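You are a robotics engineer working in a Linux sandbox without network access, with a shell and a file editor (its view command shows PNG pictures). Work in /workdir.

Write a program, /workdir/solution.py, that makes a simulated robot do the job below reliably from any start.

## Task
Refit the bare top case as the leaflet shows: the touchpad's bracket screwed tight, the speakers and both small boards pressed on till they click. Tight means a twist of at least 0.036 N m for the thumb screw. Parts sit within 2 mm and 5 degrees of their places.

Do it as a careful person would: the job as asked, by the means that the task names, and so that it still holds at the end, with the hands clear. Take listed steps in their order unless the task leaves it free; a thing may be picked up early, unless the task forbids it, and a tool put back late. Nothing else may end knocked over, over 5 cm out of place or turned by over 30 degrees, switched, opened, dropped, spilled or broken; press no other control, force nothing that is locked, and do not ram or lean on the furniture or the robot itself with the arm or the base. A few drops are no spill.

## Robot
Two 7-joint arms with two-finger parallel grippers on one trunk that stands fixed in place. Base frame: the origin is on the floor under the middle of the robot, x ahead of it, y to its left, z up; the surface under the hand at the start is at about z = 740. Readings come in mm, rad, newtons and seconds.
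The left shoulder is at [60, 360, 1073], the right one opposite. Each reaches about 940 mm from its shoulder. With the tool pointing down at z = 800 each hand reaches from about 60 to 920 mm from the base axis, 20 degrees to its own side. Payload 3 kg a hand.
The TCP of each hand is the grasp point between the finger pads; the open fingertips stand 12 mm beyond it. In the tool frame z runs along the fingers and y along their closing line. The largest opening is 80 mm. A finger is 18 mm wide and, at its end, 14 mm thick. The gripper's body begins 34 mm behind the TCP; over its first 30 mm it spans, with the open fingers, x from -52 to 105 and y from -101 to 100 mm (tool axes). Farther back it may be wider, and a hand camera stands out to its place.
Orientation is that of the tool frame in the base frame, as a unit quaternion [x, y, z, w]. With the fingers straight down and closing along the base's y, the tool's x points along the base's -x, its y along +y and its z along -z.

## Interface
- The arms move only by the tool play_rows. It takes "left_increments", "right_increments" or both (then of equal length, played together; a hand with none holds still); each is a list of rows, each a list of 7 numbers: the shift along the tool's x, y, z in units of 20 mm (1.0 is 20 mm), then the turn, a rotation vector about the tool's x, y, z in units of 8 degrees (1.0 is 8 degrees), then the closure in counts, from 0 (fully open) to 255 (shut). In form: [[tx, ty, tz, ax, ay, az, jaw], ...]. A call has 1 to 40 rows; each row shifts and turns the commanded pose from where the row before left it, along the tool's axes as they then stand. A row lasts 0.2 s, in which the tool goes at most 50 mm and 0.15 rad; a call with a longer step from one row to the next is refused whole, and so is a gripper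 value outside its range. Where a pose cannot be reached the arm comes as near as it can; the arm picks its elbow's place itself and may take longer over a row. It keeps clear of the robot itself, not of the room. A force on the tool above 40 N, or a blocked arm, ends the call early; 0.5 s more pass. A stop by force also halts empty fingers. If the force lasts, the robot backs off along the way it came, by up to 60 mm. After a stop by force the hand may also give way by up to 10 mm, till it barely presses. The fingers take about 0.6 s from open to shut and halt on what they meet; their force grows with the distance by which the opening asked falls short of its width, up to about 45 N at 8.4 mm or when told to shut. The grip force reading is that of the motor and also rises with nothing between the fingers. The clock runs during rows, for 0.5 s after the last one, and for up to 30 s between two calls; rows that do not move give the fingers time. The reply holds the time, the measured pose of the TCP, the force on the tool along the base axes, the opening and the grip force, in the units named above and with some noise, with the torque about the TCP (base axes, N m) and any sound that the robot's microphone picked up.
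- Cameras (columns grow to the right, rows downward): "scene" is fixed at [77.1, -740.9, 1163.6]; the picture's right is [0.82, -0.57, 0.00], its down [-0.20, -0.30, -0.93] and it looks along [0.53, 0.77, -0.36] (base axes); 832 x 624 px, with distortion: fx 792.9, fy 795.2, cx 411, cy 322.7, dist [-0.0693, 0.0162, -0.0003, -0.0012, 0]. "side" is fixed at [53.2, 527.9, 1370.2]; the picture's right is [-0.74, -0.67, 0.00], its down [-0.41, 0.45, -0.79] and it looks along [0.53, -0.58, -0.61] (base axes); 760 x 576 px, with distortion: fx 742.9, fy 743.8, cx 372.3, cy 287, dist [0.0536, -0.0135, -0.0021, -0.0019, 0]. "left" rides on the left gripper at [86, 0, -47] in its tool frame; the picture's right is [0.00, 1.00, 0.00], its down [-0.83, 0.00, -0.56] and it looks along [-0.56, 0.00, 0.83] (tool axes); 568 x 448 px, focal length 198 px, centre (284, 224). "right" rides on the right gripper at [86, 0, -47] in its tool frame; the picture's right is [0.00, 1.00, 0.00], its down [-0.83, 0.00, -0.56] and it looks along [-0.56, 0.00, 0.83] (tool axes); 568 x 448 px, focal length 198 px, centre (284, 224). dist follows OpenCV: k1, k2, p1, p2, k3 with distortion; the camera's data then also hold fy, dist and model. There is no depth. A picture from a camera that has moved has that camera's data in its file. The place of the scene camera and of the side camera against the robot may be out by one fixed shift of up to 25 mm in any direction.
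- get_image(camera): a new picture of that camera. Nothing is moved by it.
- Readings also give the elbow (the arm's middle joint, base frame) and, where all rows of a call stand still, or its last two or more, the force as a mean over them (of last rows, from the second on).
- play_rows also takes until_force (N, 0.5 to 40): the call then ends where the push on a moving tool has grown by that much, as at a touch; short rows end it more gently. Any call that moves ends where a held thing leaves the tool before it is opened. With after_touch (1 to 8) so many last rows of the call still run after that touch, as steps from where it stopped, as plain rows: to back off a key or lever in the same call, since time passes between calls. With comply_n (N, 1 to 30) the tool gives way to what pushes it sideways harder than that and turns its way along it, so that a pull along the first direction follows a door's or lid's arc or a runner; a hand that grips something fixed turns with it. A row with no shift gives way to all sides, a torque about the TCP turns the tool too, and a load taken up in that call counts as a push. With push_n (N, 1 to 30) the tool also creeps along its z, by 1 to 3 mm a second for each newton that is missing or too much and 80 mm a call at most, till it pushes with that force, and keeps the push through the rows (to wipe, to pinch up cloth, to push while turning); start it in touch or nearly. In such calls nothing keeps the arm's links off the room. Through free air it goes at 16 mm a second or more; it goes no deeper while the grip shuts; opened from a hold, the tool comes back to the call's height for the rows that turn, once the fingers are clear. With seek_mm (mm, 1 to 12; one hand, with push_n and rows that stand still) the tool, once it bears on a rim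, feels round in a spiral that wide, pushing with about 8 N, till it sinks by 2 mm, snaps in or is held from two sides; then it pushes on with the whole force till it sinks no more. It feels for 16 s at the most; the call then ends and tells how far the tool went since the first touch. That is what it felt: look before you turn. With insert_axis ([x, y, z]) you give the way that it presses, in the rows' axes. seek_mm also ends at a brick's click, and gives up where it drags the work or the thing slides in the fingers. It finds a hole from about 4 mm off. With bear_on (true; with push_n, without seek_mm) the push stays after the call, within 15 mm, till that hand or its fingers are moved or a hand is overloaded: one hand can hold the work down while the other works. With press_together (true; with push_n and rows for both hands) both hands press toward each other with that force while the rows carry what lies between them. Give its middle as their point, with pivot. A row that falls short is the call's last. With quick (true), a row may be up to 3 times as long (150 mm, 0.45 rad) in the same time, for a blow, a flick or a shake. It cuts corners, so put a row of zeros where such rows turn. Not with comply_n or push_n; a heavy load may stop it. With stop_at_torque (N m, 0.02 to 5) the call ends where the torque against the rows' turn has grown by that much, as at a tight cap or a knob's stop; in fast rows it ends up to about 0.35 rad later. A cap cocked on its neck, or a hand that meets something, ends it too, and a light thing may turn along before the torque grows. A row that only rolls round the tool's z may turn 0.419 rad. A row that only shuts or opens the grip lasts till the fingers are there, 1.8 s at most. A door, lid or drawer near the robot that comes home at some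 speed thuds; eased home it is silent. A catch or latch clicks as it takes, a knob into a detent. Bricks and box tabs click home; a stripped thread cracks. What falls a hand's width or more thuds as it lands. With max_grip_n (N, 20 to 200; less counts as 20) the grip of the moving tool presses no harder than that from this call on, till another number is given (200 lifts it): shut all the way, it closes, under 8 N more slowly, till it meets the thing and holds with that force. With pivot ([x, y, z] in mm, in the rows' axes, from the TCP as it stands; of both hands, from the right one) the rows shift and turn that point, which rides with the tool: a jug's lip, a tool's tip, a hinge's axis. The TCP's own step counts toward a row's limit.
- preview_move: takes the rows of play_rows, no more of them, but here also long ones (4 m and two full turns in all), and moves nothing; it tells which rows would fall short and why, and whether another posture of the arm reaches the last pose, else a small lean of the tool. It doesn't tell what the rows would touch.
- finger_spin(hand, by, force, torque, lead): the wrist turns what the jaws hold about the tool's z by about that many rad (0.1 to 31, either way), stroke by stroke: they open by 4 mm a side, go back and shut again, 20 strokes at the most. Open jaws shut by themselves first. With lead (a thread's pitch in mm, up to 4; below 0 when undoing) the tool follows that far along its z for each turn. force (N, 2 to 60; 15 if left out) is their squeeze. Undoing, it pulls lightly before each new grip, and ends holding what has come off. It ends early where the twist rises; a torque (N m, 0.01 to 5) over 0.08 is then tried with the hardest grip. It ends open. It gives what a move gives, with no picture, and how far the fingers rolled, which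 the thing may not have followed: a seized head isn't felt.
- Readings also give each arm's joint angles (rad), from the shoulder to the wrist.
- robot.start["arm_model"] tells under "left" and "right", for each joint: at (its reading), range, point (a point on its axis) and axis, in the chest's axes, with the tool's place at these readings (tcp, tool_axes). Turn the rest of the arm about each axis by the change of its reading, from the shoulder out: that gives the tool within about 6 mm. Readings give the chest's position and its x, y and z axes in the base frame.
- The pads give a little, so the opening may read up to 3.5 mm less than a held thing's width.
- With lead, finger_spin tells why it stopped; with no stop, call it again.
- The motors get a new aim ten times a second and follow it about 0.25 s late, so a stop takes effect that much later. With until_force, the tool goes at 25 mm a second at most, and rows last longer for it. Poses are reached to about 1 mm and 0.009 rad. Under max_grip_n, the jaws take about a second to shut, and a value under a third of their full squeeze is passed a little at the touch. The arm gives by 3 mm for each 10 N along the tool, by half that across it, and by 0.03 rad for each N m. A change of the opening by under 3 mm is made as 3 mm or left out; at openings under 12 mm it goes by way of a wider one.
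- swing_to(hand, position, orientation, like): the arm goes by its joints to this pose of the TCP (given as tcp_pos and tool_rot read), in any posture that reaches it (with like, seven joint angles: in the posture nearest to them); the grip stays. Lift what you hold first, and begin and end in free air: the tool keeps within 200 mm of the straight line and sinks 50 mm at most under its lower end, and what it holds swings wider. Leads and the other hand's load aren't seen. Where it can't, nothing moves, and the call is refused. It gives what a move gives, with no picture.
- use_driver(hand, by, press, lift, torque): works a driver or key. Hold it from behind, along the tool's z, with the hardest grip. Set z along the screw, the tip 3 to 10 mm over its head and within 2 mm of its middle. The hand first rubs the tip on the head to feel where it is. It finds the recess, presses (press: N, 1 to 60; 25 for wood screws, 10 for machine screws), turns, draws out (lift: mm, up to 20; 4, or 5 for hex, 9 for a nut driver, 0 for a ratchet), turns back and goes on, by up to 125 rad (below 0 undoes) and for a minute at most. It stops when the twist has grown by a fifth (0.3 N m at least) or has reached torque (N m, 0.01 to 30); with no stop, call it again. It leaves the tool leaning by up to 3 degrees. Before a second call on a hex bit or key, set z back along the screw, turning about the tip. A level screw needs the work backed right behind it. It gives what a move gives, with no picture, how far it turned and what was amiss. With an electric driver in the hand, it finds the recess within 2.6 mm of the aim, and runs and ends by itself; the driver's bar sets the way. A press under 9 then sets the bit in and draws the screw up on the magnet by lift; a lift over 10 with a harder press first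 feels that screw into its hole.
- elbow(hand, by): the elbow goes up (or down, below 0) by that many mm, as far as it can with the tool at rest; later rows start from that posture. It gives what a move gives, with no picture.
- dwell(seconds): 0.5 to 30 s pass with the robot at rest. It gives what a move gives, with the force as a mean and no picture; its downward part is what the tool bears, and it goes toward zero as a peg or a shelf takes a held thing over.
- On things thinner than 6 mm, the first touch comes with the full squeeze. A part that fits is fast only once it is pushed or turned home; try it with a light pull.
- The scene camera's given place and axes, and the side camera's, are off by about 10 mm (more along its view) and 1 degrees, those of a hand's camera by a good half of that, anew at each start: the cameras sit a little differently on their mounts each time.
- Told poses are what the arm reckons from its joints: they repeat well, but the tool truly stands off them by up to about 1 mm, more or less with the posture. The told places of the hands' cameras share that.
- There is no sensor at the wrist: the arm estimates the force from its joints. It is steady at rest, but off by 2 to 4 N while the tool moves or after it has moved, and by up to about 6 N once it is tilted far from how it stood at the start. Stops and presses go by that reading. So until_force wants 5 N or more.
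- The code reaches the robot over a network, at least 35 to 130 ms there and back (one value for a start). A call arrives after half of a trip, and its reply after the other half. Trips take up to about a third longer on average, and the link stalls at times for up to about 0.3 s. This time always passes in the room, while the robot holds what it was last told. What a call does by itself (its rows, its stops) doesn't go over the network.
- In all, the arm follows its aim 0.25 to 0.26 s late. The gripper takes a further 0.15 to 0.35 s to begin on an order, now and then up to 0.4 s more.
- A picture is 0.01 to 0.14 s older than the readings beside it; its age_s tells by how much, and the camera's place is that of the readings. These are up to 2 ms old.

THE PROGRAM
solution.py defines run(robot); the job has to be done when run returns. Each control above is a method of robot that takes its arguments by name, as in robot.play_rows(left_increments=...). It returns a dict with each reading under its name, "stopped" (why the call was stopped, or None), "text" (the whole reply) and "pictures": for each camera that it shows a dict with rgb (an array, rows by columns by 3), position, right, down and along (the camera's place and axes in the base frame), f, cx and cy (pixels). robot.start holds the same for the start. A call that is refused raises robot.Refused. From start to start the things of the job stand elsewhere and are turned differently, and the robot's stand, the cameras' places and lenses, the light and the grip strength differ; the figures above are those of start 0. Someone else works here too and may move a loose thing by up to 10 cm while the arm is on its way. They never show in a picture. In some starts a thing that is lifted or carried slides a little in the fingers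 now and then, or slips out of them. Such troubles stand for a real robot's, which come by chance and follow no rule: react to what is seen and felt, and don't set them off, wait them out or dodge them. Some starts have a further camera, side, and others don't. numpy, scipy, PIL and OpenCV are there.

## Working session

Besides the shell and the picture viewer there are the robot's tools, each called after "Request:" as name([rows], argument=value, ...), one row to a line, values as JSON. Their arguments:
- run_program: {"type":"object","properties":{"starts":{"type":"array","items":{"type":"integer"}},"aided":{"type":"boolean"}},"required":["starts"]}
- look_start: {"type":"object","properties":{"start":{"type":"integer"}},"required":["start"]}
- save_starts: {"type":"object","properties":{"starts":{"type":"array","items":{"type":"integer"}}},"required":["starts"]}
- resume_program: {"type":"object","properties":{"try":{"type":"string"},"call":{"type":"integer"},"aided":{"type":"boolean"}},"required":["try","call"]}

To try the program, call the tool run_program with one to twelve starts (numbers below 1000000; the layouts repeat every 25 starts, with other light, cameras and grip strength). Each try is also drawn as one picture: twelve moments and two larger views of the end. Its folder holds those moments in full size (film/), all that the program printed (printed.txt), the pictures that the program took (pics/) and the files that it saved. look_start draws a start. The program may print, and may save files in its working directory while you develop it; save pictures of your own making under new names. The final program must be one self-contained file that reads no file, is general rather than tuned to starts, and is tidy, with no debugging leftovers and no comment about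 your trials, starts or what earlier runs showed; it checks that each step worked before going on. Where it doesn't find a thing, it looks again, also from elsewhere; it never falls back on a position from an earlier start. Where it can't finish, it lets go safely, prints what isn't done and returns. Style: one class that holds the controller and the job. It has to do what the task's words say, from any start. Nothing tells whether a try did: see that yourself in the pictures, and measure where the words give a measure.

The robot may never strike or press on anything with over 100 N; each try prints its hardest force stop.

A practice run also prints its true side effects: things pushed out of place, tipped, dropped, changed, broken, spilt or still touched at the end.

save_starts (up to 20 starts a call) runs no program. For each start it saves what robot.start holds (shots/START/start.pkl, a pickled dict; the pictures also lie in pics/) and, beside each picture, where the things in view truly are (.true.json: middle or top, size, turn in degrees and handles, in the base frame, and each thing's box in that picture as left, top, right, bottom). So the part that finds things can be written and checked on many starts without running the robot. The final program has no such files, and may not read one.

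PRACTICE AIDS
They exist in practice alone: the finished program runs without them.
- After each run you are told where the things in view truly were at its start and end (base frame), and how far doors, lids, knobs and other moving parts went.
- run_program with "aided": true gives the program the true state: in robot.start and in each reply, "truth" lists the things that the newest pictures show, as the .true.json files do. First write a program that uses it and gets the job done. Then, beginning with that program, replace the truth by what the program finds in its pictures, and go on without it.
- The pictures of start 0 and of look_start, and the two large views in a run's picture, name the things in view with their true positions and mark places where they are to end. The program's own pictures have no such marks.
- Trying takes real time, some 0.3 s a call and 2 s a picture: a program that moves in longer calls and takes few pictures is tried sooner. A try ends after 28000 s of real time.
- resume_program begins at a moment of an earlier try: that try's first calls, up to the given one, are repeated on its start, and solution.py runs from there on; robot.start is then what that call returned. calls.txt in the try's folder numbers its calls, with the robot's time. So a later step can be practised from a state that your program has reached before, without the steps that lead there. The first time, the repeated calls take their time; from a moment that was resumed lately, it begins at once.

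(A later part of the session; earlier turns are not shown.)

```bash
cd /workdir && cat src/a_geometry.py src/b_shapes.py src/e_grips.py
```

```text
"""Refit a laptop's top case with two arms, guided by the cameras on their hands."""
import math
from contextlib import suppress
from functools import partial
from itertools import product
from types import SimpleNamespace as Record

import cv2
import numpy as np
from scipy import fft
from scipy.optimize import least_squares
from scipy.spatial.transform import Rotation


# ---------------------------------------------------------------- poses (mm, degrees)

def turn(*vector):
    """Rotation matrix of a rotation vector."""
    return cv2.Rodrigues(np.radians(np.array(vector, float)))[0]


def pose(position=(0, 0, 0), rotation=np.eye(3)):
    matrix = np.eye(4)
    matrix[:3, :3], matrix[:3, 3] = rotation, position
    return matrix


def level(x, y, z, yaw=0):
    return pose((x, y, z), turn(0, 0, yaw))


def tipped(angle):
    return pose(rotation=turn(0, angle, 0))


def nudge(six):
    """Pose of a shift and a rotation vector."""
    return pose(six[:3], turn(*six[3:6]))


def six_of(matrix):
    return np.r_[matrix[:3, 3], Rotation.from_matrix(matrix[:3, :3]).as_rotvec(degrees=True)]


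def inverse(matrix):
    return pose(-matrix[:3, 3] @ matrix[:3, :3], matrix[:3, :3].T)


def moved(matrix, points):
    return np.asarray(points, float) @ matrix[:3, :3].T + matrix[:3, 3]


def carried(matrices, points):
    """The same points at each of several poses."""
    matrices = np.asarray(matrices)
    return points @ matrices[:, :3, :3].transpose(0, 2, 1) + matrices[:, None, :3, 3]


def shifted(matrix, shift):
    return pose(shift) @ matrix


def raised(matrix, height):
    return shifted(matrix, (0, 0, height))


def heading(matrix):
    return math.degrees(math.atan2(matrix[1, 0] - matrix[0, 1], matrix[0, 0] + matrix[1, 1]))


def tilt(matrix):
    return math.degrees(math.acos(np.clip(matrix[2, 2], -1, 1)))


def wrapped(angle, period=360):
    return (angle + period / 2) % period - period / 2


def apart(a, b):
    """Distance of two poses as seen from above."""
    return math.hypot(*(a[:2, 3] - b[:2, 3]))


def around(matrix, radius):
    """The square area (x from, x to, y from, y to) about a pose."""
    x, y = matrix[:2, 3]
    return x - radius, x + radius, y - radius, y + radius



# ---------------------------------------------------------------- shapes
# A shape is a list of solids and of points on its edges. A solid is (x, y, half length, half
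# width, bottom, top, round); an edge point is (place, direction, side it is seen from).

def line(a, b, seen_from=(0, 0, 0), step=2.0):
    a, b = np.array(a, float), np.array(b, float)
    length = np.linalg.norm(b - a)
    count = max(2, round(length / step))
    along = np.arange(1, count + 1)[:, None] / (count + 1)
    return np.hstack([a + along * (b - a), np.tile(np.r_[(b - a) / length, seen_from], (count, 1))])


def outline(x, y, a, b, z, side=0, step=2.0):
    """A rectangle; side 1 keeps the edges that face the eye, side -1 the others."""
    corners = np.array([(x - a, y - b, z), (x + a, y - b, z), (x + a, y + b, z), (x - a, y + b, z)])
    outward = side * np.array([(0, -1, 0), (1, 0, 0), (0, 1, 0), (-1, 0, 0)])
    return np.vstack([line(corners[i], corners[(i + 1) % 4], outward[i], step) for i in range(4)])


def circle(x, y, radius, z, side=0, count=None):
    angle = np.linspace(0, 2 * np.pi, count or max(10, round(4 * radius)), endpoint=False)
    cos, sin, zero = np.cos(angle), np.sin(angle), 0 * angle
    return np.c_[x + radius * cos, y + radius * sin, z + zero, -sin, cos, zero, side * cos, side * sin, zero]


def mark(*edges):
    return [], np.vstack(edges)


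def plate(x, y, a, b, bottom, top, step=2.0):
    """A box so thin that the two edges of a side merge in a picture."""
    edges = [outline(x, y, a, b, top, -1, step), outline(x, y, a, b, (bottom + top) / 2, 1, step)]
    return [(x, y, a, b, bottom, top, 0)], np.vstack(edges)


def block(x, y, a, b, bottom, top, step=2.0):
    edges = [outline(x, y, a, b, top, 0, step), outline(x, y, a, b, bottom, 1, step)]
    edges += [line((x + i * a, y + j * b, bottom), (x + i * a, y + j * b, top)) for i in (-1, 1) for j in (-1, 1)]
    return [(x, y, a, b, bottom, top, 0)], np.vstack(edges)


def flange(x, half, bottom, top):
    edges = [line((x, -half, top), (x, half, top), step=4)]
    edges += [line((x, y, bottom), (x, y, top)) for y in (-half, half)]
    return [(x, 0, 0.5, half, bottom, top, 0)], np.vstack(edges)


def drum(x, y, radius, bottom, top, count=None):
    edges = [circle(x, y, radius, top, 0, count), circle(x, y, radius, bottom, 0, count)]
    return [(x, y, radius, radius, bottom, top, 1)], np.vstack(edges)


def solid(x, y, a, b, bottom, top, is_round=0):
    return [(x, y, a, b, bottom, top, is_round)], np.zeros((0, 9))


def stadium(radius, straight, z):
    ends = circle(0, 0, radius, z, count=18)
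    ends[:, 1] += straight * np.sign(ends[:, 1])
    return np.vstack([ends] + [line((x, -straight, z), (x, straight, z)) for x in (-radius, radius)])


def shape(*pieces, flanks=False):
    return Record(solids=np.array([s for piece in pieces for s in piece[0]], float).reshape(-1, 7),
                  edges=np.vstack([piece[1] for piece in pieces]), flanks=flanks)


def hidden(solids, eye, points):
    """Which points lie behind or inside one of the solids, as seen from the eye."""
    ray = (points - eye)[:, None, :]
    ray = np.where(np.abs(ray) < 1e-6, 1e-6, ray)
    middle = np.c_[solids[:, :2], solids[:, 4:6].mean(1)] - eye
    half = np.c_[solids[:, 2:4], (solids[:, 5] - solids[:, 4]) / 2] - 0.08
    enter = (middle / ray - half / np.abs(ray)).max(2)
    leave = (middle / ray + half / np.abs(ray)).min(2)
    square = (ray[..., :2] ** 2).sum(2)
    nearest = (ray[..., :2] * middle[:, :2]).sum(2) / square
    chord = np.sqrt(np.maximum(nearest ** 2 - ((middle[:, :2] ** 2).sum(1) - half[:, 0] ** 2) / square, 0))
    is_round = solids[:, 6] > 0
    enter = np.where(is_round, np.maximum(enter, nearest - chord), enter)
    leave = np.where(is_round, np.minimum(leave, nearest + chord), leave)
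    return ((enter < leave) & (enter < 1) & (leave > 0)).any(1)


def contour(form, eye):
    """Places and directions of the edge points that an eye sees, in the shape's frame."""
    edges = [form.edges]
    for x, y, radius, _, bottom, top, is_round in form.solids if form.flanks else ():
        distance = math.hypot(eye[0] - x, eye[1] - y)
        if is_round and distance > 2 * radius:
            for sign in (-1, 1):
                angle = math.atan2(eye[1] - y, eye[0] - x) + sign * math.acos(radius / distance)
                at = (x + radius * math.cos(angle), y + radius * math.sin(angle))
                edges.append(line((*at, bottom), (*at, top), step=1))
    edges = np.vstack(edges)
    edges = edges[((eye - edges[:, :3]) * edges[:, 6:]).sum(1) >= 0]
    if len(form.solids):
        edges = edges[~hidden(form.solids, eye, edges[:, :3])]
    return edges[:, :3], edges[:, 3:6]


def clearance(things, points):
    """The least gap between things and each set of points; a gap upward counts double."""
    least = np.full(points.shape[:-2], 40.0)
    for thing in things:
        local = np.moveaxis(moved(inverse(thing.pose), points), -1, 0)
        low, high = local.reshape(3, -1).min(1), local.reshape(3, -1).max(1)
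        for x, y, a, b, bottom, top, is_round in thing.form.solids:
            if max(x - a - high[0], low[0] - x - a, y - b - high[1], low[1] - y - b, 2 * (low[2] - top)) < 40:
                dx, dy = np.abs(local[0] - x), np.abs(local[1] - y)
                beside = np.hypot(dx, dy) - a if is_round else np.maximum(dx - a, dy - b)
                above = np.maximum(2 * (local[2] - top), bottom - 6 - local[2])
                least = np.minimum(least, np.maximum(beside, above).min(-1))
    return least


def surface(things, points):
    """The height of the things' tops at points (x, y)."""
    heights = np.zeros(points.shape[:-1])
    for thing in things:
        local = (points - thing.pose[:2, 3]) @ thing.pose[:2, :2]
        for x, y, a, b, _, top, _ in thing.form.solids:
            inside = (np.abs(local - (x, y)) < (a, b)).all(-1)
            heights = np.maximum(heights, inside * (thing.pose[2, 3] + top))
    return heights


def cloud(xs, ys, zs):
    return np.stack(np.meshgrid(xs, ys, zs), -1).reshape(-1, 3).astype(float)


def underside(form):
    """Points that cover the bottoms of a shape's solids."""
    return np.vstack([cloud(np.linspace(x - a, x + a, 2 + int(a / 4)), np.linspace(y - b, y + b, 2 + int(b / 4)), [z])
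                      for x, y, a, b, z, _, _ in form.solids])


# ---------------------------------------------------------------- grips
# A grip is the tool's pose in a thing's frame, once that frame is spun about its z: as symmetry allows,
# or as the closing jaws will turn the thing.

def grip(tool, width, opening, spin=np.eye(4), cost=0.0, entry=0):
    """entry is how far back along its x the tool comes down before it slides to the grip."""
    return Record(tool=tool, width=width, opening=opening, spin=spin, cost=cost, entry=entry)


def part_grips(kind, skews=(0,)):
    grips = []
    for along, yaw, lean, skew in product(kind.grips, kind.yaws, LEANS, skews):
        rotation = pointing(yaw, lean)
        middle = rotation @ (-np.clip(lean / 4, -4, 6), 0, FINGERTIP)
        corner = rotation @ (-9 * np.sign(lean), 0, FINGERTIP)
        tool = pose((-middle[0], along - middle[1], kind.tip - corner[2]), rotation)
        spin, cost = level(0, along, 0, skew) @ level(0, -along, 0), abs(along - kind.grips[0]) / 20 + abs(skew) / 5
        grips.append(grip(tool, kind.width, kind.width + (14 if skew else 8), spin, cost))
    return grips


def screw_tool(angle, yaw, lean, aside, reach):
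    """The tool at a tipped screw: its head lies aside along the tool's x, and the fingertips reach past it."""
    rotation = turn(0, -angle, 0) @ pointing(yaw, lean)
    return pose(-rotation @ (aside, 0, FINGERTIP - reach), rotation)


def driving_grips():
    return [grip(screw_tool(UPRIGHT, 0, 0, 0, 1.6), 9.6, 14, level(0, 0, 0, spin)) for spin in range(0, 360, 15)]


def head_grips(angle, squarely=False):
    """Grips on a screw's head; squarely is across the plane in which it is tipped."""
    turns = [(0, yaw) if angle % 180 else (yaw, 0) for yaw in range(0, 360, 180 if squarely else 15)]
    grips, most = [], 3.5 if angle % 180 else 1.6
    for (spin, yaw), lean, aside in product(turns, LEANS, (0, -3, 3, -5, 5, -7, 7)):
        corner = (9 + aside * np.sign(lean)) * math.sin(math.radians(abs(lean)))
        reach = min(most, (SCREW_HEIGHT[angle] - 1.3 - corner) / math.cos(math.radians(lean)))
        if reach > most - 1.1:
            cost = aside ** 2 / 9 + 2 * abs(math.sin(math.radians(2 * yaw))) + most - reach
            grips.append(grip(screw_tool(angle, yaw, lean, aside, reach), 9.6, 16, level(0, 0, 0, spin), cost))
    return grips


def shank_grips(angle):
    if angle == LYING:
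        return [grip(screw_tool(LYING, 0, 0, -12.3, 3.6), 2.3, 8, entry=1.8)]
    return [grip(screw_tool(UPSIDE_DOWN, 180, 0, 0, -4.2), 2.3, 12, level(0, 0, 0, spin)) for spin in range(0, 360, 15)]


def pushers():
    """Poses of the shut fingers that push a screw's head at the origin along x."""
    tools = []
    for (yaw, lean), aside, height in product([(90, 0), (270, 0), *product((0, 180), LEANS)], range(-10, 11, 5), (-3, -1, 1, 2.5)):
        rotation = pointing(yaw, lean)
        edge = max(cloud((-9, 9), (-14, 14), [FINGERTIP]) @ rotation.T, key=lambda corner: corner[0])
        overhang = max(0, rotation[0, 2] / rotation[2, 2] * (5 - height))
        tools.append(pose((-8.5 - overhang - edge[0], aside, height - edge[2]), rotation))
    return np.array(tools)
```

```bash
cd /workdir && cat dev/harness.py dev/t37.py dev/sh.sh dev/show.sh; python dev/t37.py 021
```

```text
# ================================================================ development harness
import pickle as _pk, time as _time, traceback as _tb, inspect as _insp
np.set_printoptions(suppress=True, linewidth=200, precision=2)
_LOG = open(globals().get('_LOGNAME', 'log.txt'), 'w', buffering=1)
_KN = {id(TOUCHPAD): 'touchpad', id(BRACKET): 'bracket', id(SPEAKER): 'speaker', id(POWER_BOARD): 'power', id(PORT_BOARD): 'port', id(BAR): 'bar', id(THUMB_SCREW): 'screw'}
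_FN = {id(k.form): _KN[id(k)] for k in (TOUCHPAD, BRACKET, SPEAKER, POWER_BOARD, PORT_BOARD, BAR, THUMB_SCREW)}
_FN.update({id(CASE): 'CASE', id(SCREW_HEAD): 'HEAD', id(LEAFLET): 'LEAFLET'})
_S = Record(depth=0, job=None, quiet=0)
def _log(*a): print('%6.1f' % (_S.job.reading['t'] if _S.job else 0), ' ' * _S.depth + ' '.join(map(str, a)), file=_LOG)
def _fmt(x):
    if isinstance(x, np.ndarray) and x.shape == (4, 4):
        c = _S.job.case if _S.job and _S.job.case is not None and x[2, 3] > 500 and x is not _S.job.case else np.eye(4)
        T = inverse(c) @ x
        if tilt(T) > 100 and x[2, 3] > 759: T = pose(T[:3, 3], T[:3, :3] @ DOWN)
        return '<%.1f %.1f %.1f y%.1f t%.1f>' % (*T[:3, 3], heading(T), tilt(T))
    if isinstance(x, np.ndarray): return str(x) if x.size < 8 else 'arr'
    if isinstance(x, float): return '%.2f' % x
    if isinstance(x, Record):
        if hasattr(x, 'kind'): return _KN[id(x.kind)] + (_fmt(x.pose) if x.pose is not None else '?')
        if id(x) in _KN: return _KN[id(x)]
        if id(x) in _FN: return _FN[id(x)]
        if hasattr(x, 'grip'): return 'plan(%s c%.1f w%s %s)' % (x.hand, x.cost, x.grip.width, _fmt(x.target))
        return '.'
    if isinstance(x, (list, tuple)): return '[%s]' % (' '.join(map(_fmt, x)) if len(x) < 4 else len(x))
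    return 'f' if callable(x) else str(x)
def _wrap(name, f, method=True, quiet=False, enter=True):
    def g(*a, **k):
        if _S.quiet: return f(*a, **k)
        head = name + ' ' + ' '.join(_fmt(x) for x in a[method:])
        if enter: _log(head)
        _S.depth += 1; _S.quiet += quiet; t0 = _time.process_time()
        try: r = f(*a, **k)
        except Exception as e:
            _S.depth -= 1; _S.quiet -= quiet; _log(name, '!!', repr(e)); raise
        _S.depth -= 1; _S.quiet -= quiet; dt = _time.process_time() - t0
        if r is not None or not enter: _log(name if enter else head, '->', _fmt(r), '(%.0fs)' % dt if quiet and dt > 2 else '')
        return r
    return g
for _n in 'persist install lower_onto press_on take fasten run_down tighten make_room set_aside hand_over sweep find_case survey find_leaflet examine recognise confirm head_height refit_case refit_grip come_down lift line_up set_down put_down release settle push sits'.split():
    if hasattr(Refit, _n): setattr(Refit, _n, _wrap(_n, getattr(Refit, _n)))
for _n in 'plan screw_spots height_over'.split():
    if hasattr(Refit, _n): setattr(Refit, _n, _wrap(_n, getattr(Refit, _n), quiet=True, enter=False))
for _n in 'fit fit_part find_part fit_screw calibrate'.split():
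    globals()[_n] = _wrap(_n, globals()[_n], False, True, False)

class _Proxy:
    def __init__(self, robot):
        self.r, self.start, self.Refused, self.n = robot, robot.start, robot.Refused, 0
        self.f = open('rec.pkl', 'wb') if not hasattr(robot, 'replay') else None
        self.save('start', {}, robot.start)
    def save(self, name, k, r):
        if self.f:
            r = dict(r)
            if 'pictures' in r: r['pictures'] = {c: {**p, 'rgb': None} for c, p in r['pictures'].items()}
            _pk.dump((name, k, r), self.f); self.f.flush()
    def __getattr__(self, name):
        def call(**k):
            self.n += 1
            try: r = getattr(self.r, name)(**k)
            except self.Refused as e:
                self.save(name, k, {'refused': str(e)}); _log('#%d' % self.n, name, 'REFUSED', e); raise
            self.save(name, k, r)
            if name == 'get_image': _log('#%d' % self.n, 'image', k['camera'])
            else:
                h = k.get('hand') or ('left' if 'left_increments' in k else 'right')
                T = pose(r[h + '_tcp_pos'], Rotation.from_quat(r[h + '_tool_rot']).as_matrix()); c = _S.job.case
                T = pose((T if c is None else inverse(c) @ T)[:3, 3], T[:3, :3] @ DOWN)
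                extra = [l for l in r['text'].split('\n') if l.startswith(('heard', 'stopped', 'note')) or name != 'play_rows' and ':' in l and not l.startswith(('left', 'right', 't:', 'chest'))]
                extra = ' | '.join(extra).replace("the force on the tool changed by as much as was asked; the commanded pose now lies on the row's line, as far along as the tool got", 'FORCE')
                _log('#%d' % self.n, h[0], len(k.get(h + '_increments', [])) or name, '<%.1f %.1f %.1f y%.1f t%.1f>' % (*T[:3, 3], heading(T), tilt(T)), 'w', r[h + '_grip_width'], 'F', r[h + '_ft_force'], 'J', ','.join('%.1f' % q for q in r[h + '_joint angles']),
                     ' '.join('%s=%s' % (a, b) for a, b in k.items() if not a.endswith(('increments', 'axis', 'hand'))), extra[:400])
            return r
        return call

def run(robot):
    _S.job = Refit(_Proxy(robot))
    try: _S.job.run()
    except Exception:
        _log(_tb.format_exc()); print(_tb.format_exc()[-700:])
    print('t', _S.job.reading['t'], 'cpu', round(_time.process_time()))
import glob,re,sys
for f in sorted(sum((glob.glob(f'/workdir/runs/{r}_*/log.txt') for r in sys.argv[1:]),[])):
    L=open(f).read().split('\n'); out=[]
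    for i,l in enumerate(L):
        m=re.search(r' set_down <(\S+) (\S+) (\S+) y\S+ t([\d.]+)>',l)
        if not m: continue
        x,y,z,t=map(float,m.groups())
        if abs(z-3.2)>.3 or t>5: continue
        kind='H' if any('hand_over' in k for k in L[max(0,i-22):i]) else 's'
        for j in range(i,len(L)):
            n=re.search(r'recognise screw<(\S+) (\S+)',L[j])
            if n and abs(float(n[1])-x)<5 and abs(float(n[2])-y)<5:
                k=next((k for k in L[j:j+12] if 'recognise ->' in k),'None'); r=re.search(r't([\d.]+)>',k)
                out.append(kind+':'+(str(round(float(r[1]))) if r else 'lost')); break
    print(f.split('/')[-2],' '.join(out))
#!/bin/bash
# sh.sh run from to [pattern to drop]
awk -v a=$2 -v b=$3 '$1>=a && $1<=b' /workdir/runs/$1/log.txt | grep -v -E "${4:-^$}" | sed -e 's/ J [-0-9.,]*//' -e 's/\[\. \. \.\]//; s/\[\.\]//g; s/until_force/uf/; s/stopped in row/stop/; s/  */ /3g' | cut -c1-${5:-165}
#!/bin/bash
# show.sh run pattern before nth after
f=/workdir/runs/$1/log.txt; n=$(grep -n -m${4:-1} "$2" $f | tail -1 | cut -d: -f1); echo "=== $1"; sed -n "$((n-$3)),$((n+${5:-2}))p" $f | grep -v -E "${6:-screw_spots|  settle|image (left|right)}" | sed -e 's/ J [-0-9.,]*//; s/until_force/uf/; s/stopped in row/stop/; s/  */ /3g' | cut -c1-170
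021_start226 s:0 s:0 s:0
021_start229 s:90 s:90 s:90 s:0
021_start233 s:0 s:90 s:90 s:90 s:0
021_start235 s:0 s:90 s:90 s:90 s:90 s:0 s:90 s:0
021_start236 s:0 s:0
021_start240 s:90 s:90 s:0 s:0
021_start241 s:0 s:0
021_start243 s:90 s:0 s:0
021_start244 s:0
021_start246 s:0 s:0 s:0
021_start247 s:0 s:0
021_start249 s:0 s:90 s:0
```

```bash
cd /workdir && dev/show.sh 021_start229 'hand_over' 22 1 50 'screw_spots|  settle|image (left|right)|fit_screw|fit CASE'
```

```text
=== 021_start229
 710.9    recognise -> <-149.9 31.3 0.7 y179.6 t90.0> 
 710.9   set_aside screw<-149.9 31.3 0.7 y179.6 t90.0>
 710.9    plan screw<-149.9 31.3 0.7 y179.6 t90.0> [.] -> plan(right c2.0 w2.3 None) 
 710.9    take screw<-149.9 31.3 0.7 y179.6 t90.0> plan(right c2.0 w2.3 None)
 710.9     #325 r 5 <-138.4 32.1 34.1 y179.4 t0.2> w 32.8 F [0.5, -3.4, 3.6] 
 712.9     confirm screw<-149.9 31.3 0.7 y179.6 t90.0> .
 712.9      fit screw <-149.9 31.3 0.7 y179.6 t90.0> [4] [1. 1. 1. 3.1 0.1 0.1] [4] [10] -> [<-149.8 31.2 0.5 y178.8 t90.0> 0.77] 
 712.9      fit screw <-149.8 31.2 0.5 y178.8 t90.0> [.] [6] [1.50 1.50] [10] -> [<-149.8 31.1 0.5 y178.8 t90.0> 0.80] 
 712.9     come_down right <-135.7 30.9 9.2 y178.7 t0.1>
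 712.9       #327 r 3 <-135.6 31.5 19.0 y179.0 t0.2> w 9.4 F [0.5, -1.7, 3.5] 
 714.2       #328 r 1 <-135.5 31.5 19.1 y179.0 t0.2> w 9.4 F [0.6, -1.8, 3.5] 
 715.0       #329 r 1 <-136.5 31.3 19.2 y179.0 t0.2> w 9.4 F [0.8, -1.5, 3.1] 
 715.8      #330 r 5 <-136.1 31.3 9.8 y179.0 t0.2> w 9.4 F [0.1, -0.6, 2.7] uf=6 
 717.4      #331 r 1 <-136.3 31.1 8.6 y179.0 t0.2> w 9.4 F [0.1, -0.6, 2.8] uf=6 
 718.2     #332 r 4 <-138.2 30.9 8.9 y179.0 t0.2> w 9.4 F [0.6, -1.3, 2.2] 
 719.6     #333 r 3 <-138.3 31.0 9.0 y179.0 t0.2> w 1.5 F [0.0, -1.5, 1.9] max_grip_n=20 
 721.2    lift right
 721.2     #334 r 4 <-139.4 31.2 21.4 y179.0 t0.2> w 1.5 F [-0.9, -1.4, 0.9] uf=15 
 722.5     #335 r 2 <-139.0 31.0 34.1 y178.9 t0.2> w 1.5 F [-0.1, -2.1, 0.7] 
 723.5    hand_over 
 723.5     #336 r 14 <-150.1 17.3 61.4 y90.1 t30.2> w 1.5 F [0.0, -2.5, 2.8] 
 726.9     #337 l 17 <-152.9 92.0 93.8 y90.0 t59.7> w 23.7 F [-1.8, 0.2, 0.4] 
 730.9      #338 l 6 <-150.0 51.0 70.5 y90.1 t59.7> w 23.7 F [-0.9, 0.7, 1.2] 
 732.7      #339 l 1 <-149.8 50.3 70.5 y90.1 t59.7> w 23.7 F [-1.0, 0.9, 0.4] 
 733.5     #340 l 5 <-150.3 41.0 65.3 y90.0 t59.7> w 23.7 F [-1.2, 1.1, 0.9] uf=6 
 735.1     #341 l 3 <-150.7 41.0 65.5 y89.9 t59.7> w 8.8 F [-4.6, 1.8, 2.5] max_grip_n=20 
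 737.1     #342 r 3 <-150.7 16.8 61.5 y90.2 t30.1> w 20.4 F [-0.5, -3.1, 2.7] 
 738.7     #343 r 5 <-150.2 -43.2 61.5 y90.2 t30.1> w 20.4 F [-0.8, -2.1, 2.9] 
 740.3     refit_grip . [7]
 740.3      fit screw <-149.0 31.2 60.7 y90.1 t59.8> -> [<-149.0 31.3 60.7 y90.1 t59.8> 0.09] 
 740.3      fit screw <-149.0 29.9 59.9 y90.0 t41.8> -> [<-149.0 29.1 59.3 y90.0 t41.8> 0.29] 
 740.3      fit screw <-149.0 29.9 59.9 y90.1 t47.8> -> [<-149.0 29.7 59.8 y90.1 t47.8> 0.10] 
 740.3      fit screw <-149.0 29.9 59.9 y90.1 t53.8> -> [<-149.0 29.8 59.8 y90.1 t53.8> 0.09] 
 740.3      fit screw <-149.0 29.9 59.9 y90.1 t59.8> -> [<-149.0 29.9 59.9 y90.1 t59.8> 0.08] 
 740.3      fit screw <-149.0 29.9 59.9 y90.1 t65.8> -> [<-149.0 30.1 60.0 y90.1 t65.8> 0.08] 
 740.3      fit screw <-149.0 29.9 59.9 y90.1 t71.8> -> [<-149.0 29.6 59.8 y90.1 t71.8> 0.07] 
 740.3      fit screw <-149.0 29.9 59.9 y90.1 t77.8> -> [<-149.0 29.7 59.9 y90.1 t77.8> 0.07] 
 740.3      fit screw <-149.0 31.2 60.7 y90.0 t41.8> -> [<-149.0 32.0 61.3 y90.0 t41.8> 0.33] 
 740.3      fit screw <-149.0 31.2 60.7 y90.1 t47.8> -> [<-149.0 32.0 61.3 y90.1 t47.8> 0.35] 
 740.3      fit screw <-149.0 31.2 60.7 y90.1 t53.8> -> [<-149.0 32.3 61.3 y90.1 t53.8> 0.41] 
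 740.3      fit screw <-149.0 31.2 60.7 y90.1 t59.8> -> [<-149.0 31.3 60.7 y90.1 t59.8> 0.09] 
 740.3      fit screw <-149.0 31.2 60.7 y90.1 t65.8> -> [<-149.0 31.6 60.8 y90.1 t65.8> 0.24] 
 740.3      fit screw <-149.0 31.2 60.7 y90.1 t71.8> -> [<-149.0 32.0 60.9 y90.1 t71.8> 0.47] 
 740.3      fit screw <-149.0 31.2 60.7 y90.1 t77.8> -> [<-149.0 31.5 60.7 y90.1 t77.8> 0.40] 
 740.3      fit screw <-149.0 32.5 61.4 y90.0 t41.8> -> [<-149.0 32.1 61.1 y90.0 t41.8> 0.34] 
 740.3      fit screw <-149.0 32.5 61.4 y90.1 t47.8> -> [<-149.0 32.2 61.2 y90.1 t47.8> 0.34] 
 740.3      fit screw <-149.0 32.5 61.4 y90.1 t53.8> -> [<-149.0 32.8 61.6 y90.1 t53.8> 0.56] 
 740.3      fit screw <-149.0 32.5 61.4 y90.1 t59.8> -> [<-149.0 32.6 61.5 y90.1 t59.8> 0.67] 
 740.3      fit screw <-149.0 32.5 61.4 y90.1 t65.8> -> [<-149.0 32.6 61.5 y90.1 t65.8> 0.77] 
 740.3      fit screw <-149.0 32.5 61.4 y90.1 t71.8> -> [<-149.0 32.2 61.3 y90.1 t71.8> 0.42] 
 740.3      fit screw <-149.0 32.5 61.4 y90.1 t77.8> -> [<-149.0 32.1 61.4 y90.1 t77.8> 0.38] 
 740.3    put_down 
 740.3     set_down <-150.0 30.0 3.2 y0.0 t0.0>
 740.3      #345 r 14 <-424.1 -469.1 238.9 y10.1 t0.2> w 20.4 F [0.9, -1.3, 1.2] 
 743.9      #346 l 16 <-151.2 30.8 37.4 y-0.1 t6.0> w 9.0 F [-1.5, -0.1, 0.1] 
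 747.8      #347 l 3 <-151.6 30.8 17.6 y-0.1 t6.0> w 9.0 F [-2.3, -1.6, 0.3] 
 749.0      #348 l 9 <-151.7 30.5 12.1 y-0.1 t6.0> w 9.0 F [-1.0, -0.9, 1.2] uf=6 stop 6 (left hand): FORCE
 750.9      release 
 750.9       #349 l 3 <-151.3 30.5 12.1 y-0.6 t6.0> w 12.0 F [-2.1, 0.7, 0.7] 
 752.6       #350 l 3 <-151.3 30.5 12.1 y-0.6 t6.0> w 14.9 F [-2.1, 0.9, 0.7] 
 753.8       #351 l 4 <-151.3 30.5 37.5 y-0.6 t6.0> w 14.9 F [-1.9, -0.3, -0.1] 
 755.2  fasten -> False 
 755.2  fasten <-68.2 -54.5 10.5 y0.0 t0.0>
 755.2   make_room screw<-150.8 30.6 3.1 y-0.0 t0.0> <-68.2 -54.5 10.5 y0.0 t0.0>
 755.2   examine screw<-150.8 30.6 3.1 y-0.0 t0.0>
 755.2    #352 l 3 <-106.2 31.4 42.4 y0.0 t0.4> w 80.0 F [-1.6, -0.1, 0.3] 
 756.5    #354 l 18 <-173.8 -8.3 42.9 y-120.1 t0.0> w 80.0 F [-0.2, 1.3, 0.6] 
```

```bash
cd /workdir && diff <(cat src_v3/*.py) <(cat src/*.py) | head -250
```

```text
276c276
<     plane=1, grips=[0, -15, 15], yaws=(90, 270), width=54, tip=2.2, depth=8.5, symmetric=False, clicks=False)
---
>     plane=1, grips=[0, -15, 15], yaws=(90, 270), width=54, tip=2.7, depth=8.5, symmetric=False, clicks=False)
281c281
<     plane=9, grips=[0], yaws=(90, 270), width=16.5, tip=4.4, depth=8, symmetric=True, clicks=True)
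---
>     plane=9, grips=[0], yaws=(90, 270), width=16.5, tip=5, depth=8, symmetric=True, clicks=True)
707c707
<     return [grip(screw_tool(UPSIDE_DOWN, 180, 0, 0, -3.8), 2.3, 12, level(0, 0, 0, spin)) for spin in range(0, 360, 15)]
---
>     return [grip(screw_tool(UPSIDE_DOWN, 180, 0, 0, -4.2), 2.3, 12, level(0, 0, 0, spin)) for spin in range(0, 360, 15)]
742c742
<         self.mount = {}
---
>         self.mount, self.case_seen_by = {}, {}
840c840
<             self.refit_case(part.views)
---
>             self.refit_case(part.hand, part.views)
871c871,873
<         screw, hand, axis = self.held, self.held.hand, self.aim[self.held.hand]
---
>         screw, hand = self.held, self.held.hand
>         too_low = max(0, 9.7 - screw.grip.tool[2, 3])
>         axis = raised(self.aim[hand], too_low)
874c876
<         self.play(hand, [(axis @ level(0, 0, 0, angle), 0) for angle in (22.5, 45)])
---
>         self.play(hand, [(axis @ level(0, 0, too_low, angle), 0) for angle in (22.5, 45)])
876,877c878,880
<             back = [(axis @ level(0, 0, stroke / 8, angle), 14.5) for angle in np.linspace(45, -45, 5)]
<             forth = [(axis @ level(0, 0, (stroke + step / 4) / 8, 22.5 * step - 45), 0) for step in range(5)]
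---
>             depth = max(too_low, stroke / 8)
>             back = [(axis @ level(0, 0, depth, angle), 14.5) for angle in np.linspace(45, -45, 5)]
>             forth = [(axis @ level(0, 0, depth + step / 32, 22.5 * step - 45), 0) for step in range(5)]
884c887
<         hand, start = screw.hand, self.case @ screw.axis @ level(0, 0, 2.4, -43)
---
>         hand, start = screw.hand, self.case_seen_by[screw.hand] @ screw.axis @ level(0, 0, 2.4, -43)
953a957,958
>         if screw.hand == taker:
>             self.refit_grip(self.look(taker), (-18, -12, -6, 0, 6, 12, 18))
985c990,993
<         """Poses, each with a cost, at which a thing tipped by an angle can rest on the strip before the case."""
---
>         """Poses, each with a cost, at which a thing tipped by an angle can rest on the strip before the case.
> 
>         A screw is best turned so that it would roll along the strip and not off it.
>         """
994c1002
<                 turned = 0 if thing.form is SCREW else abs(heading(place)) / 30
---
>                 turned = 2.5 * abs(place[0, 1]) if thing.form is SCREW else abs(heading(place)) / 30
1029a1038
>             self.refit_case(hand, nearest_views(own, self.case[:3, 3]))
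1031d1039
<         self.refit_case(nearest_views(views, self.case[:3, 3], 4))
1058c1066
<                  if clearance(known, points[None, i, j] - (0, 0, 5)) > 2.5][:2 * count]
---
>                  if clearance(known, points[None, i, j] - (0, 0, 5)) > 1.2][:2 * count]
1099c1107
<         for _ in range(3):
---
>         for _ in range(5):
1116,1117c1124,1126
<                 spots = self.screw_spots(thing.views, area, 2, thing)
<                 found, score = best_of([(found, score)] + [fit_screw(thing.views, spot, self.floors()) for spot in spots])
---
>                 fits = [fit_screw(thing.views, spot, self.floors()) for spot in self.screw_spots(thing.views, area, 3, thing)]
>                 fits = [(place, merit - 0.13 * (apart(place, thing.pose) > 20)) for place, merit in fits]
>                 found, score = best_of([(found, score)] + fits)
1158c1167
<         self.refit_case(views)
---
>         self.refit_case(hand, views)
1163,1164c1172,1173
<     def refit_case(self, views):
<         """Measure the case anew; what is fitted to it goes along."""
---
>     def refit_case(self, hand, views):
>         """Measure the case anew in views of one hand, since each arm reckons its place a little differently."""
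1172a1182,1187
>         self.case_seen_by[hand] = found
>         self.reckon_like(hand)
> 
>     def reckon_like(self, hand):
>         """Take the case, with what is fitted to it, to lie where a hand has last seen it."""
>         case = self.case_seen_by.get(hand, self.case)
1175,1176c1190,1191
<                 thing.pose = found @ inverse(self.case) @ thing.pose
<         self.case = found
---
>                 thing.pose = case @ inverse(self.case) @ thing.pose
>         self.case = case
1178,1179c1193,1194
<     def refit_grip(self, view):
<         """Measure how the held thing sits in the fingers, where it may have slid."""
---
>     def refit_grip(self, view, tips=(0,)):
>         """Measure how the held thing sits in the fingers, where it may have slid; a screw may be tipped by one of tips."""
1182,1186c1197,1204
<         found, support = fit(thing.form, guess, [view], np.r_[axes @ (0.3, 0.1, 0.8), 0.2, 0.2, 0.2], (3, 2, 1.5, 1.5))
<         if thing.form is not SCREW:
<             slid = fit(thing.form, guess, [view], np.r_[axes @ (3, 0.1, 3), axes @ (0.2, 5, 0.2)], (8, 6, 4, 3, 2, 1.5, 1.5))
<             found, support = slid if slid[1] > support + 0.1 else (found, support)
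<         if support < 0.3 or thing.form is SCREW and np.linalg.norm((found - guess)[:3, 3]) > 2:
---
>         measure = partial(fit, thing.form, views=[view], spread=np.r_[axes @ (0.3, 0.1, 0.8), 0.2, 0.2, 0.2], reaches=(3, 2, 1.5, 1.5))
>         found, support = measure(guess)
>         if thing.form is SCREW:
>             slid = best_of(measure(guess @ level(0, 0, lift) @ tipped(angle)) for lift, angle in product((-1.5, 0, 1.5), tips))
>         else:
>             slid = measure(guess, spread=np.r_[axes @ (3, 0.1, 3), axes @ (0.2, 5, 0.2)], reaches=(8, 6, 4, 3, 2, 1.5, 1.5))
>         found, support = slid if slid[1] > support + 0.1 else (found, support)
>         if support < 0.3 or thing.form is SCREW and not 7.5 < (inverse(found) @ tool)[2, 3] < 12.5:
1190a1209
>         self.reckon_like(hand)
1287c1306
<         goal = thing.pose @ grasp.spin @ grasp.tool
---
>         goal = self.resting(thing) @ grasp.spin @ grasp.tool
1323c1342
<             self.refit_case([view])
---
>             self.refit_case(hand, [view])
1345a1365
>         """Open the fingers; at a part only a little at first, until they are well above the case's rim."""
1348,1349c1368,1371
<         for opening in (thing.grip.width + 2, thing.grip.opening):
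<             self.jaws(hand, opening)
---
>         self.jaws(hand, thing.grip.width + 2)
>         if thing.form is not SCREW:
>             self.move(hand, raised(self.aim[hand], 4), speed=2)
>         self.jaws(hand, thing.grip.opening)
```

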